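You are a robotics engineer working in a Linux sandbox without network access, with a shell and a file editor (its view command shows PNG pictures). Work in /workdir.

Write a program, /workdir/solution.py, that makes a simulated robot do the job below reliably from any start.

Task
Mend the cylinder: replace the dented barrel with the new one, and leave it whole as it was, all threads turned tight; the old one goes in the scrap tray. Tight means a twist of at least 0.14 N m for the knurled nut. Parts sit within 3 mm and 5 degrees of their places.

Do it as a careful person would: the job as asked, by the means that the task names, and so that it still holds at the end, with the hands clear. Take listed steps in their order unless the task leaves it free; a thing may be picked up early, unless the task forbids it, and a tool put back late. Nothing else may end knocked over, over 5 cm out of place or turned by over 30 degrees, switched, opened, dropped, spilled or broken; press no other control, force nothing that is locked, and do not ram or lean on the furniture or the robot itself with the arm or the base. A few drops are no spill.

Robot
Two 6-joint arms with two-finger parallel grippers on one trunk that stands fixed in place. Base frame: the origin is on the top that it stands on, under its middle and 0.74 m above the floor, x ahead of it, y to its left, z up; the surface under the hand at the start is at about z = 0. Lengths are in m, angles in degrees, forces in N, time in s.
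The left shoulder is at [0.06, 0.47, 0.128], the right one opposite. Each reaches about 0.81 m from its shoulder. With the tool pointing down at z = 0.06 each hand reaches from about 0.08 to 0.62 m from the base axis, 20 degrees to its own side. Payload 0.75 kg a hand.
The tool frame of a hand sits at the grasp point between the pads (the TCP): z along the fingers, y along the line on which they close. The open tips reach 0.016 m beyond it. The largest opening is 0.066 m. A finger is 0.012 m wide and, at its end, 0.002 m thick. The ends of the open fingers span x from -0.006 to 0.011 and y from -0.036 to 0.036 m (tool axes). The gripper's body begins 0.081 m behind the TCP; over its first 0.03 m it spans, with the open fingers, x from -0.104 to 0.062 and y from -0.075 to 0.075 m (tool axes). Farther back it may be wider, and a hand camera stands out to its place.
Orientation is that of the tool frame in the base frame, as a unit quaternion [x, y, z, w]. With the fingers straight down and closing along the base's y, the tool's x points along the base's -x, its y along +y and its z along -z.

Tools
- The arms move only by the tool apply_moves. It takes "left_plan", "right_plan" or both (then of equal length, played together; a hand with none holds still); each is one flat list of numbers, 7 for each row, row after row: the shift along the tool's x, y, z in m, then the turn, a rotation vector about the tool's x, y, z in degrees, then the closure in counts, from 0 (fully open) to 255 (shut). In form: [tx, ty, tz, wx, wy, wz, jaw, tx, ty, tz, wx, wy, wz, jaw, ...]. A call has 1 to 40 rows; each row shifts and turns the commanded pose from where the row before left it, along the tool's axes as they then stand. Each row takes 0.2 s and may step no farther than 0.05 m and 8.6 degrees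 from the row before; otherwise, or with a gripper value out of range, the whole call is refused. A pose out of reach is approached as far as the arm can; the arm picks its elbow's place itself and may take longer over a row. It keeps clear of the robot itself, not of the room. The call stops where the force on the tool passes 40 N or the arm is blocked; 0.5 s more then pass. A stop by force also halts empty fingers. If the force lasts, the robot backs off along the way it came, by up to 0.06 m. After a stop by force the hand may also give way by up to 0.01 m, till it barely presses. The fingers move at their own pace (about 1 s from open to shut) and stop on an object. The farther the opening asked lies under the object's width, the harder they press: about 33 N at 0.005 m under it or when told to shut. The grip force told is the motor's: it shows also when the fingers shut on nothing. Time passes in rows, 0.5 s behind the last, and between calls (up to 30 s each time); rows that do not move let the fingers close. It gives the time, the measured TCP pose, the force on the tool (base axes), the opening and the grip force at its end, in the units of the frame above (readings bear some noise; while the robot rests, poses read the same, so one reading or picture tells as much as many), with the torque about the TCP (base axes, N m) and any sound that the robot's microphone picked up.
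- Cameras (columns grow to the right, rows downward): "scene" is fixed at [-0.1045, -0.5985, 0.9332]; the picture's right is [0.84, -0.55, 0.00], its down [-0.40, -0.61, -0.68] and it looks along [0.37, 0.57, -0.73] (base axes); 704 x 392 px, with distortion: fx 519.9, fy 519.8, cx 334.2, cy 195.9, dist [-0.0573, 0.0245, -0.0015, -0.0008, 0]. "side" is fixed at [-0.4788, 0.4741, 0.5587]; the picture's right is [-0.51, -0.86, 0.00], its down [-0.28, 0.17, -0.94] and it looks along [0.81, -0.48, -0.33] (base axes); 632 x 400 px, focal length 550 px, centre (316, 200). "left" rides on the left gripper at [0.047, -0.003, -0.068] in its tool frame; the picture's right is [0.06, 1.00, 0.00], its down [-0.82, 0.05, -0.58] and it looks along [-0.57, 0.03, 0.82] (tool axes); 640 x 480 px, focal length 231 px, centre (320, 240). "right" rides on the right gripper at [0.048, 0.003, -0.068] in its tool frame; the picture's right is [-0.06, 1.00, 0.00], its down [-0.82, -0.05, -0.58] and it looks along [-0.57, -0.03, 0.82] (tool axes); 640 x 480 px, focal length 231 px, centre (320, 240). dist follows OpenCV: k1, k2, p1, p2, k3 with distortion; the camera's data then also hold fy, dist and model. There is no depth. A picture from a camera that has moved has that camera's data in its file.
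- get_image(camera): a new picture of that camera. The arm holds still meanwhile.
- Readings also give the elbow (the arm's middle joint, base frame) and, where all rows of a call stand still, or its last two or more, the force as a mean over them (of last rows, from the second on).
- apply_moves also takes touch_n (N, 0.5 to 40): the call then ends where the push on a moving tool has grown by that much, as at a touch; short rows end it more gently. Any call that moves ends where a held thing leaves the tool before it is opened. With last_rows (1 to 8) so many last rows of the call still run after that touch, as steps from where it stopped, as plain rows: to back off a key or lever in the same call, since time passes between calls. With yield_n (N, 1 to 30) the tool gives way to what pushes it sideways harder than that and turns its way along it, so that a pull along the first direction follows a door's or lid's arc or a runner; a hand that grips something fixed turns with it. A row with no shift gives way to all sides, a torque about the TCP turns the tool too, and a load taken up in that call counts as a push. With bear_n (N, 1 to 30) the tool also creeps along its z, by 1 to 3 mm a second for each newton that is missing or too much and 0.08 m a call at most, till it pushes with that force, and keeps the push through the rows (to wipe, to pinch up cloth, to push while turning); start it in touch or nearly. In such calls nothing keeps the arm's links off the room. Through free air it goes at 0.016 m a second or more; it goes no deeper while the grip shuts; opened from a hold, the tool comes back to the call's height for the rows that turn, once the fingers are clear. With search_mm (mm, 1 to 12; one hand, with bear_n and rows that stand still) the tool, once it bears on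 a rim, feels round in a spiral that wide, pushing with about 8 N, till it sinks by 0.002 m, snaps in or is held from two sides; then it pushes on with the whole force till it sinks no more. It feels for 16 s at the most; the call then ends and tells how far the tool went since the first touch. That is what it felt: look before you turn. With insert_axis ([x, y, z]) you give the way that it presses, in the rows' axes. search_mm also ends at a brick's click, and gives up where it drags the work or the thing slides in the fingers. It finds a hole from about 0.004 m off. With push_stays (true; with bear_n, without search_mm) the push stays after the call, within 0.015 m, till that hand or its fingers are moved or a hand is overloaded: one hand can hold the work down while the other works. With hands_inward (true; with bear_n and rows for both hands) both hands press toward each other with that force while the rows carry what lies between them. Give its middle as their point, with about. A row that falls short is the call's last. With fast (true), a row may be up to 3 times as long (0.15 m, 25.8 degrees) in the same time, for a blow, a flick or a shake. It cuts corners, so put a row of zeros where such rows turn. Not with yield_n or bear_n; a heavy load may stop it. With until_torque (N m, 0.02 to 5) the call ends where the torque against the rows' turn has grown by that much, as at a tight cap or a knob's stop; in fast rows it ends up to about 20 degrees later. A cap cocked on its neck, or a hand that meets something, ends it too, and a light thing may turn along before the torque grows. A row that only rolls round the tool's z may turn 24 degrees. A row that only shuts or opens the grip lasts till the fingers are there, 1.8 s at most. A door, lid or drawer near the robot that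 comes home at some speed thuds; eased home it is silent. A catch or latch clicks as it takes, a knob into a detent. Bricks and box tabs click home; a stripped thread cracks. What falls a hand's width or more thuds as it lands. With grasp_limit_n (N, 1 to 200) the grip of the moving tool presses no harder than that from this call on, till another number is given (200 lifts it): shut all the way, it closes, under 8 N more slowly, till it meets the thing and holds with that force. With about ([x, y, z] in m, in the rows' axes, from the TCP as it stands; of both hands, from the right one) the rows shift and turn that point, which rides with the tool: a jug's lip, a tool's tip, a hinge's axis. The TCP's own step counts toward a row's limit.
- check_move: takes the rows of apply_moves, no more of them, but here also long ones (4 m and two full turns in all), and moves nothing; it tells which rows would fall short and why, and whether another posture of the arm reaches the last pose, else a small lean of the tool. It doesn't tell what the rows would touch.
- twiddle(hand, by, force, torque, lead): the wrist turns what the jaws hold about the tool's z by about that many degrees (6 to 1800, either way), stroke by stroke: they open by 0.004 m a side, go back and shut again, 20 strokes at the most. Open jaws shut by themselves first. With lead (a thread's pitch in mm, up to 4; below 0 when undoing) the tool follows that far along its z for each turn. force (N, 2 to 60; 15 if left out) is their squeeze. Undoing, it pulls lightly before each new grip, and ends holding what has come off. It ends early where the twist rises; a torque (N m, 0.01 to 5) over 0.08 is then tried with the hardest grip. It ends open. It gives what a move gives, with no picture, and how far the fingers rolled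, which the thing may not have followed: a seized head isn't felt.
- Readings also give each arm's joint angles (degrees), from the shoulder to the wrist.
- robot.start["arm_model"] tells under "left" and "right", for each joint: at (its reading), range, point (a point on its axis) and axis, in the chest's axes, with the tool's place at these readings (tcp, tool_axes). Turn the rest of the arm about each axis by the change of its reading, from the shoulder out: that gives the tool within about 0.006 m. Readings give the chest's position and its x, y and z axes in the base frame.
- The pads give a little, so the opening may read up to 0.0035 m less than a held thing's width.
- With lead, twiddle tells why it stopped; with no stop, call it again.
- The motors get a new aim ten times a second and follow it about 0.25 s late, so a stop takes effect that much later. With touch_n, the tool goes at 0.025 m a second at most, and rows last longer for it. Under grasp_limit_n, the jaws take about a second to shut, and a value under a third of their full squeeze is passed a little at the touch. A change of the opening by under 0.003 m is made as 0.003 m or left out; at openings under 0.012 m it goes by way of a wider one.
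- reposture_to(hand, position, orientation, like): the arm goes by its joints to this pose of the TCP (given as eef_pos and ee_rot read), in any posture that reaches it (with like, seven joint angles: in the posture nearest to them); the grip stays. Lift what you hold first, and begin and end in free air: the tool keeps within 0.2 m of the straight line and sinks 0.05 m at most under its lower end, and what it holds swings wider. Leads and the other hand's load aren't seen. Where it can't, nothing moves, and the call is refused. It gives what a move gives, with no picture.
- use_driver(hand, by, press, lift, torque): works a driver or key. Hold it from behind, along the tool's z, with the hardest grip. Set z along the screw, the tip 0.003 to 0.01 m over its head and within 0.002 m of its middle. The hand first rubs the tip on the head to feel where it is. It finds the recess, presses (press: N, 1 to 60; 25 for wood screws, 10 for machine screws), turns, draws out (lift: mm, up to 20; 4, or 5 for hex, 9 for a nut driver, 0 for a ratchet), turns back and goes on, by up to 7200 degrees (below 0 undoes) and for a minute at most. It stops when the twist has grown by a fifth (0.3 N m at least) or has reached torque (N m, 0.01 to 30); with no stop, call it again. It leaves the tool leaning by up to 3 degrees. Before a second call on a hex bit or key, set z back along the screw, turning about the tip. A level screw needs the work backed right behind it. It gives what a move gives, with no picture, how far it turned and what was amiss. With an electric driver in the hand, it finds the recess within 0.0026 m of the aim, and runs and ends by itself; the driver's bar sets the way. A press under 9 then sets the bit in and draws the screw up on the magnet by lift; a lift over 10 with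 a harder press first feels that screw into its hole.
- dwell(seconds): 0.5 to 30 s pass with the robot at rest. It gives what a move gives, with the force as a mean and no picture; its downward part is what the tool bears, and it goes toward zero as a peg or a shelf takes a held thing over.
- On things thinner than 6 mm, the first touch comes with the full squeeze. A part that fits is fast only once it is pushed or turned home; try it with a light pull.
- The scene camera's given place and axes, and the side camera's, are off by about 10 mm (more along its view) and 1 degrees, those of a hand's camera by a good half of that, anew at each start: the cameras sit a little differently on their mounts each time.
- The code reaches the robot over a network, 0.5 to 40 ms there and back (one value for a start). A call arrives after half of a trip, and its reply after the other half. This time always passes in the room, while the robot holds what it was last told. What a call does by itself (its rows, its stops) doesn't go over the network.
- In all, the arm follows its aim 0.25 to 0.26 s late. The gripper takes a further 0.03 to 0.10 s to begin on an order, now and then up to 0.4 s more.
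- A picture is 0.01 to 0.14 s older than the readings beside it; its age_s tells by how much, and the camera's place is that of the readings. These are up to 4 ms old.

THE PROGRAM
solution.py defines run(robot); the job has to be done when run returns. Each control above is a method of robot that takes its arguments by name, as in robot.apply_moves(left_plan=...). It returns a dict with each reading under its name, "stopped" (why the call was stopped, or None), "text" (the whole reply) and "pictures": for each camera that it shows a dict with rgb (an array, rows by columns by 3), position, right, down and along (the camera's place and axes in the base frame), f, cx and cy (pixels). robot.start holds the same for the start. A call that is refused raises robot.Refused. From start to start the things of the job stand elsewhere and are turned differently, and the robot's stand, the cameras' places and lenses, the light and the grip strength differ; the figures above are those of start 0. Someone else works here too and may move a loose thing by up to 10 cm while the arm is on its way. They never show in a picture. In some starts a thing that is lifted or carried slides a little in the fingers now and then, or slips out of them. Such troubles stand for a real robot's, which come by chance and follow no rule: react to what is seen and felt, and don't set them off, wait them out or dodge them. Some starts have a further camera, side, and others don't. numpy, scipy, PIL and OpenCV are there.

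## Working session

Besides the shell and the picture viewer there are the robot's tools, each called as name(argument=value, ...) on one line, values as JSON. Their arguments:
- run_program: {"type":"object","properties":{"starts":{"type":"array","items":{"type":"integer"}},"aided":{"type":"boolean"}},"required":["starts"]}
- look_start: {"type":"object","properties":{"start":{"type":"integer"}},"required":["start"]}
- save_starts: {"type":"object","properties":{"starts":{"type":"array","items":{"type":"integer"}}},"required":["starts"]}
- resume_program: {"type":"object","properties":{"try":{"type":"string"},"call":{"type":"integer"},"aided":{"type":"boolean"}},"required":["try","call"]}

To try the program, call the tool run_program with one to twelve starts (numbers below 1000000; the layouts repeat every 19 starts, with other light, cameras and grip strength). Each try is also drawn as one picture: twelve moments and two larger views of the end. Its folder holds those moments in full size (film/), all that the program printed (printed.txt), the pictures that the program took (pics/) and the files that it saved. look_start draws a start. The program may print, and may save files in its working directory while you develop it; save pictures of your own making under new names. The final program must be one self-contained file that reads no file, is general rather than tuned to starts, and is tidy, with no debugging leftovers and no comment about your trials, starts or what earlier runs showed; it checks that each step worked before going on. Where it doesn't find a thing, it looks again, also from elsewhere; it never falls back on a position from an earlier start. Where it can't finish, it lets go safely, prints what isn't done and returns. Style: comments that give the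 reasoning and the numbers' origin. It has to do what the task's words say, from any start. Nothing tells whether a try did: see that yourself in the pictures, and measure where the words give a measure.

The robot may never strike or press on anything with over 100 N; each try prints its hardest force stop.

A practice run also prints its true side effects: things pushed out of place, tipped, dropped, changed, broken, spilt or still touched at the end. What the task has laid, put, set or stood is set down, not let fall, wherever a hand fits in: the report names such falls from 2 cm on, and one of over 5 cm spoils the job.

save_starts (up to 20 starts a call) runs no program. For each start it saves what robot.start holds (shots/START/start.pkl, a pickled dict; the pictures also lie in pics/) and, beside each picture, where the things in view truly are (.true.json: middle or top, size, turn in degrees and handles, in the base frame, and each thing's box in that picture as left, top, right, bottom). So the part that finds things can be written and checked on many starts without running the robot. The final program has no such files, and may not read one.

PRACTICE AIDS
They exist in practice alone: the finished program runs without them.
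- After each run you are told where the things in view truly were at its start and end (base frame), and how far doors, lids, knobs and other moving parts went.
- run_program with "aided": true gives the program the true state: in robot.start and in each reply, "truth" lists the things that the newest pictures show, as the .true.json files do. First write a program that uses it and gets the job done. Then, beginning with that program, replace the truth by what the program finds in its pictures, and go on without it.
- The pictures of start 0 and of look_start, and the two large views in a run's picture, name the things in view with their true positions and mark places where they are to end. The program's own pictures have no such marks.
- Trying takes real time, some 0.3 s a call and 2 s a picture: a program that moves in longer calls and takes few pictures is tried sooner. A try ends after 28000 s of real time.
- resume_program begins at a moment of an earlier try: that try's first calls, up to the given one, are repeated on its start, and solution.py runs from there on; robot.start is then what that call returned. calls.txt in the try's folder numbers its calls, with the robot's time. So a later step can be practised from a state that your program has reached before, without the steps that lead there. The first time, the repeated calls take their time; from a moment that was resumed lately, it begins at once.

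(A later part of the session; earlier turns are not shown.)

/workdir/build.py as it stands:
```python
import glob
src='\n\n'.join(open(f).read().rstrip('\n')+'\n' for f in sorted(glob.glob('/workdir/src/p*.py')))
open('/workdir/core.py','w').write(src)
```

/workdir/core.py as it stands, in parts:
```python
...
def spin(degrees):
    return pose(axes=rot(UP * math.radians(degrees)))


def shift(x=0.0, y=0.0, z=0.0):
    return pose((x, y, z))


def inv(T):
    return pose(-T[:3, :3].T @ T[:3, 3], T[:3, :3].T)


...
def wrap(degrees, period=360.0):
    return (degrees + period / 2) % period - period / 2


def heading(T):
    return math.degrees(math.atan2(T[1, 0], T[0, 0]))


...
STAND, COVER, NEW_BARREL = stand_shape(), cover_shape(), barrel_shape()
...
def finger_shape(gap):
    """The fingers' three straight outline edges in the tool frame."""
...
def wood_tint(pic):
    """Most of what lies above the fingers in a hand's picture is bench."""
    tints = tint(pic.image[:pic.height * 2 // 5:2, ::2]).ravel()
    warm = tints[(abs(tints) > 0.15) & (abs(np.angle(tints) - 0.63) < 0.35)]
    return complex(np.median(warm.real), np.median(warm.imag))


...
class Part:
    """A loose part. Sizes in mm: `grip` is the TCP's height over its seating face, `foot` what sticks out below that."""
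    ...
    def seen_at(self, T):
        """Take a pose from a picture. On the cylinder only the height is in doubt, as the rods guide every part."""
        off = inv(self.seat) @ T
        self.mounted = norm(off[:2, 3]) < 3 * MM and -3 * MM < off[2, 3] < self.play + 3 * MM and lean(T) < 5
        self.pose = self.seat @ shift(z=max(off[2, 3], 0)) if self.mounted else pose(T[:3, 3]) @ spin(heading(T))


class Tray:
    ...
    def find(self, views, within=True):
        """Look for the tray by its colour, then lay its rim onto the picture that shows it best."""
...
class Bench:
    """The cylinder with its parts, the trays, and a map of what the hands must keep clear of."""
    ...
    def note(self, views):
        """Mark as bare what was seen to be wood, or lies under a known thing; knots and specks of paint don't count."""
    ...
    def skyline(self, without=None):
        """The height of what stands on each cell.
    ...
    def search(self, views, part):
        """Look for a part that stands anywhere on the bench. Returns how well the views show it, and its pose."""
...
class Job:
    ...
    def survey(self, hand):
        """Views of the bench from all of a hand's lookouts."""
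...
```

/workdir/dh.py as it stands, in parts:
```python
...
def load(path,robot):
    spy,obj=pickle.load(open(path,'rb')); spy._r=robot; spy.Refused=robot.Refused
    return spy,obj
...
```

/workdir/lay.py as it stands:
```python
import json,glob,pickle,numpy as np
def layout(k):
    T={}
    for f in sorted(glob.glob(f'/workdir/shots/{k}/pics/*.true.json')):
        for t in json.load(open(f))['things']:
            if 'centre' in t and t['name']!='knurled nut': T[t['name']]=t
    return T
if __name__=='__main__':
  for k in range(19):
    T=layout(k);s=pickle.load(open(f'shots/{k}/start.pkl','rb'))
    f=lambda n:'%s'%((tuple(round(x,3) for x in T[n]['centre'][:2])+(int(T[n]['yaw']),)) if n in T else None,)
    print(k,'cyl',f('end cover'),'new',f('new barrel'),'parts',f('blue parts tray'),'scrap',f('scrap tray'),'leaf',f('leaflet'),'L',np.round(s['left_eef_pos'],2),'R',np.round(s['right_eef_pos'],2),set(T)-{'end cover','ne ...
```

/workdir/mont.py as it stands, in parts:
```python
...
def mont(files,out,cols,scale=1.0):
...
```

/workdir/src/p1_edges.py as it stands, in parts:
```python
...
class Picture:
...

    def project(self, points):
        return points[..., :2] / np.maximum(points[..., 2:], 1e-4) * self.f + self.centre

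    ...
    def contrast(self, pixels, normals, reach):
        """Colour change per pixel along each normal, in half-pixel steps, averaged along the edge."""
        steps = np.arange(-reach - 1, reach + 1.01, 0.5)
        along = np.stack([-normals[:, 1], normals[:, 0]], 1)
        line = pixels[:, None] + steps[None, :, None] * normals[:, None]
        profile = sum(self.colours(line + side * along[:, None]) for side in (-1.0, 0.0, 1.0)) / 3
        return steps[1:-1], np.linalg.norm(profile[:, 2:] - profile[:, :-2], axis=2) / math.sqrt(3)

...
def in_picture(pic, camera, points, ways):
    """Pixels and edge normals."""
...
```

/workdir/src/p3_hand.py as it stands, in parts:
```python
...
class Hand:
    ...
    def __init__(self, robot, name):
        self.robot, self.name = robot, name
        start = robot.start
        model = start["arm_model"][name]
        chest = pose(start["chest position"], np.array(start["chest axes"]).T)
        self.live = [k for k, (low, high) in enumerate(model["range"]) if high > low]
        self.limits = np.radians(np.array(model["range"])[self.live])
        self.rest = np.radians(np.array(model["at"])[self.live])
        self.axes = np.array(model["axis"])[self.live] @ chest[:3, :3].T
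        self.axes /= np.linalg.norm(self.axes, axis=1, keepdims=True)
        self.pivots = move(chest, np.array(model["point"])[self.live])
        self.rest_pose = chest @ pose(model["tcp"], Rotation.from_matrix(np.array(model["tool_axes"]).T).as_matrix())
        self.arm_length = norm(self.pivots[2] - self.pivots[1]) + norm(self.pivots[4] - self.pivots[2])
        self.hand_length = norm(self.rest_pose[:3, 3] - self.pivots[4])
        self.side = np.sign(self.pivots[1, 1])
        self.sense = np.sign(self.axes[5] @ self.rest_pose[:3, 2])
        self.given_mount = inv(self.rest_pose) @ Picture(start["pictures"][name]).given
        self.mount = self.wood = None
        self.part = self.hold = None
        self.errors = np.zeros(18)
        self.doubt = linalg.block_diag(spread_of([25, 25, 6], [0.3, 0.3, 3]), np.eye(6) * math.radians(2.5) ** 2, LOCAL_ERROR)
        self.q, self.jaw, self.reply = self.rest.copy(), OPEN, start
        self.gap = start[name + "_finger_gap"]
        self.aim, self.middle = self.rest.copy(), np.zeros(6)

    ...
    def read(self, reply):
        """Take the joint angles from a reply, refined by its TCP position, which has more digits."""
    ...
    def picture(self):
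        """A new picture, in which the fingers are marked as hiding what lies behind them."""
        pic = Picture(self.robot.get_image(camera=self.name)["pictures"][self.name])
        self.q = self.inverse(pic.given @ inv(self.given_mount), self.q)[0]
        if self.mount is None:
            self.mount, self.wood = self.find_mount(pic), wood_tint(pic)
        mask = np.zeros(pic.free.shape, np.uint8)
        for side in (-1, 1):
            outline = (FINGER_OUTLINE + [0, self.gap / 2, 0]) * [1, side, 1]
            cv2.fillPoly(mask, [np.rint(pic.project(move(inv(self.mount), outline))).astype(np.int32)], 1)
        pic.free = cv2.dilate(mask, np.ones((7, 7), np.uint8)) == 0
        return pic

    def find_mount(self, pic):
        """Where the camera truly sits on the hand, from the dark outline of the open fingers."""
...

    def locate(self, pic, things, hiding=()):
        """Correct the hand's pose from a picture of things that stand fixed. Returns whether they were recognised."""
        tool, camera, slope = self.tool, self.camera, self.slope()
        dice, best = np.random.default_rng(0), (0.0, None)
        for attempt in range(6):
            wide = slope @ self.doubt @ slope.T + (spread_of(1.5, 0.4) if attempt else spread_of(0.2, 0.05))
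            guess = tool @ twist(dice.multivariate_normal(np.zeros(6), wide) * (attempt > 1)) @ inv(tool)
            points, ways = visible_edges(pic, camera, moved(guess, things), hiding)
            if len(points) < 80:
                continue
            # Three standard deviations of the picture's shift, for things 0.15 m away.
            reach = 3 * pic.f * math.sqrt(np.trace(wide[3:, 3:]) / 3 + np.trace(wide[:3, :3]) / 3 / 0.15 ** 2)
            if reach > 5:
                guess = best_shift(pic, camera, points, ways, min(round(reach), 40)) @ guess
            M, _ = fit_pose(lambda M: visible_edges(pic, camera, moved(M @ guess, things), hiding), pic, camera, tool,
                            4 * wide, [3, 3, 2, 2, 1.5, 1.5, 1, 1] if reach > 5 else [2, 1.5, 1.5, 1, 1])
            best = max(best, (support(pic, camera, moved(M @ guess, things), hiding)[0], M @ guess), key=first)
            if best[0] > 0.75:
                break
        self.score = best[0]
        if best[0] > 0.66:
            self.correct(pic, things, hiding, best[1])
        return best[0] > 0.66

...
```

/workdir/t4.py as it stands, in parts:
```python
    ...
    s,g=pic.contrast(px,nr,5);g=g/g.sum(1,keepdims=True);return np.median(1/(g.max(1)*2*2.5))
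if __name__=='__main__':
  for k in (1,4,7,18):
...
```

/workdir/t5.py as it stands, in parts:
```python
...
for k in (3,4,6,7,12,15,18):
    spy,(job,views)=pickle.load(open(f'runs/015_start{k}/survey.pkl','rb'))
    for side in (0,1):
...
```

```bash
cd /workdir; python3 - <<'E'
s=open('src/p1_edges.py').read()
s=s.replace('''    def project(self, points):''','''    def sharpen(self, amount):
        self.image = np.maximum(self.image + amount * (self.image - cv2.GaussianBlur(self.image, (0, 0), 1.2)), 0)

    def project(self, points):''',1)
open('src/p1_edges.py','w').write(s)
s=open('src/p3_hand.py').read()
s=s.replace('''            self.mount, self.wood = self.find_mount(pic), wood_tint(pic)
''','''            self.mount, self.wood = self.find_mount(pic), wood_tint(pic)
            self.softness = self.find_softness(pic)
        pic.sharpen(self.softness)
''')
s=s.replace("self.mount = self.wood = None","self.mount = self.wood = self.softness = None")
s=s.replace('''    def locate(self, pic''','''    def find_softness(self, pic):
        """How much sharpening brings this camera's edges to the contrast of a crisp one's, which are 0.7 pixels wide."""
        fingers = finger_shape(self.gap)
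        slopes = pic.contrast(*in_picture(pic, self.mount, fingers.points, fingers.ways), 5)[1]
        width = np.median(0.5 * slopes.sum(1) / slopes.max(1)) / math.sqrt(2 * math.pi)
        return float(np.clip(3 * (width - 0.7), 0, 2))

    def locate(self, pic''',1)
open('src/p3_hand.py','w').write(s)
E
python3 build.py; cat > t8.py <<'E'
from dh import *
from lay import layout
from mont import mont
import t4
SC={3:(.237,-.172,-123),4:(.089,-.203,-96),6:(.174,-.162,-94),7:(.25,-.25,-77),12:(.225,-.17,-97),15:(.265,.226,126),18:(.139,-.108,-92)}
def get(k):
    spy,(job,views)=pickle.load(open(f'runs/015_start{k}/survey.pkl','rb'))
    for h,vs in zip(job.hands[::-1],(views[:5],views[5:])):
        h.gap=.0659;h.softness=h.find_softness(vs[0].pic)
        for v in vs:v.pic.sharpen(h.softness)
    job.bench=Bench(job.bench.stand)
    return job,views
if __name__=='__main__':
  ims=[]
  for k in SC:
    job,views=get(k);b=job.bench;L=layout(k)
    C=shift(*L['end cover']['centre'][:2])@spin(0);M=C@inv(b.stand@spin(180*round(heading(b.stand)/180)))
    t0=time.time();b.scrap_tray.find(views);b.parts_tray.find(views);t1=time.time()
    sc,T=b.search(views,b.new);t2=time.time();b.new.seen_at(T)
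    e=lambda T,c:((M@T)[:2,3]-c[:2]).__mul__(1e3).round(1)
    print(k,'anchor',(M@b.stand)[:2,3]-b.stand[:2,3],round(heading(M),1),'scrap',e(b.scrap_tray.pose,SC[k]),round(wrap(heading(M@b.scrap_tray.pose)-SC[k][2],180),1),'parts',e(b.parts_tray.pose,L['blue parts tray']['centre']),round(wrap(heading(M@b.parts_tray.pose)+90,180),1),'new',round(sc,2),e(T,L['new barrel']['centre']),round(T[2,3]*1e3,1),'t %.1f %.1f'%(t1-t0,t2-t1))
    b.new.pose=None;b.parts.append(Part('x',NEW_BARREL,b.old.seat,52.2,70,55));b.parts[-1].pose=T;print('  2nd',round(b.search(views,b.new)[0],2));b.parts.pop();b.new.seen_at(T)
    b.note(views);S=b.skyline();ims.append(cv2.applyColorMap(np.clip(np.sqrt(S/.3)*255,0,255).astype(np.uint8),cv2.COLORMAP_JET)[::-1,::-1][20:190,20:280].copy())
  mont(ims,'v/a.png',3,1.7)
E
python3 t8.py
```

```text
3 anchor [-0.0203 -0.0042] 3.2 scrap [ 6.4 -1.4] -0.3 parts [ 0.7 -1.8] -0.1 new 0.95 [ 0.  -0.2] -0.4 t 0.6 5.1
  2nd 0.67
4 anchor [0.0126 0.0017] -3.2 scrap [ 1.6 -1.1] -0.0 parts [ 1.3 -2.1] 0.3 new 0.93 [-0.9  0.2] -1.4 t 0.7 4.6
  2nd 0.62
6 anchor [0.0106 0.001 ] -1.6 scrap [-0.6 -1.1] 0.1 parts [-1.1 -0.6] -0.1 new 0.9 [0.9 0.1] -0.5 t 0.6 4.5
  2nd 0.67
7 anchor [-0.0137  0.0086] 1.0 scrap [0.8 4.8] -0.2 parts [ 1.3 -1.3] 0.1 new 0.87 [-1.3  0.2] -1.0 t 0.7 4.9
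  2nd 0.67
12 anchor [-0.0102 -0.002 ] 1.6 scrap [ 0.3 -1.1] -0.3 parts [ 0.7 -2.3] 0.2 new 0.9 [1.7 1.6] -2.6 t 0.6 4.3
  2nd 0.63
15 anchor [-0.0087 -0.0031] 1.3 scrap [-1.6  0.5] 0.6 parts [-1.1  1.2] -0.1 new 0.81 [-0.2 -0.9] -3.9 t 0.6 4.2
  2nd 0.52
18 anchor [-0.0112  0.0157] 3.1 scrap [ 1.3 -0.4] 0.2 parts [-0.7 -0.7] 0.0 new 0.94 [0.2 0.3] -1.0 t 0.6 4.5
  2nd 0.61
```

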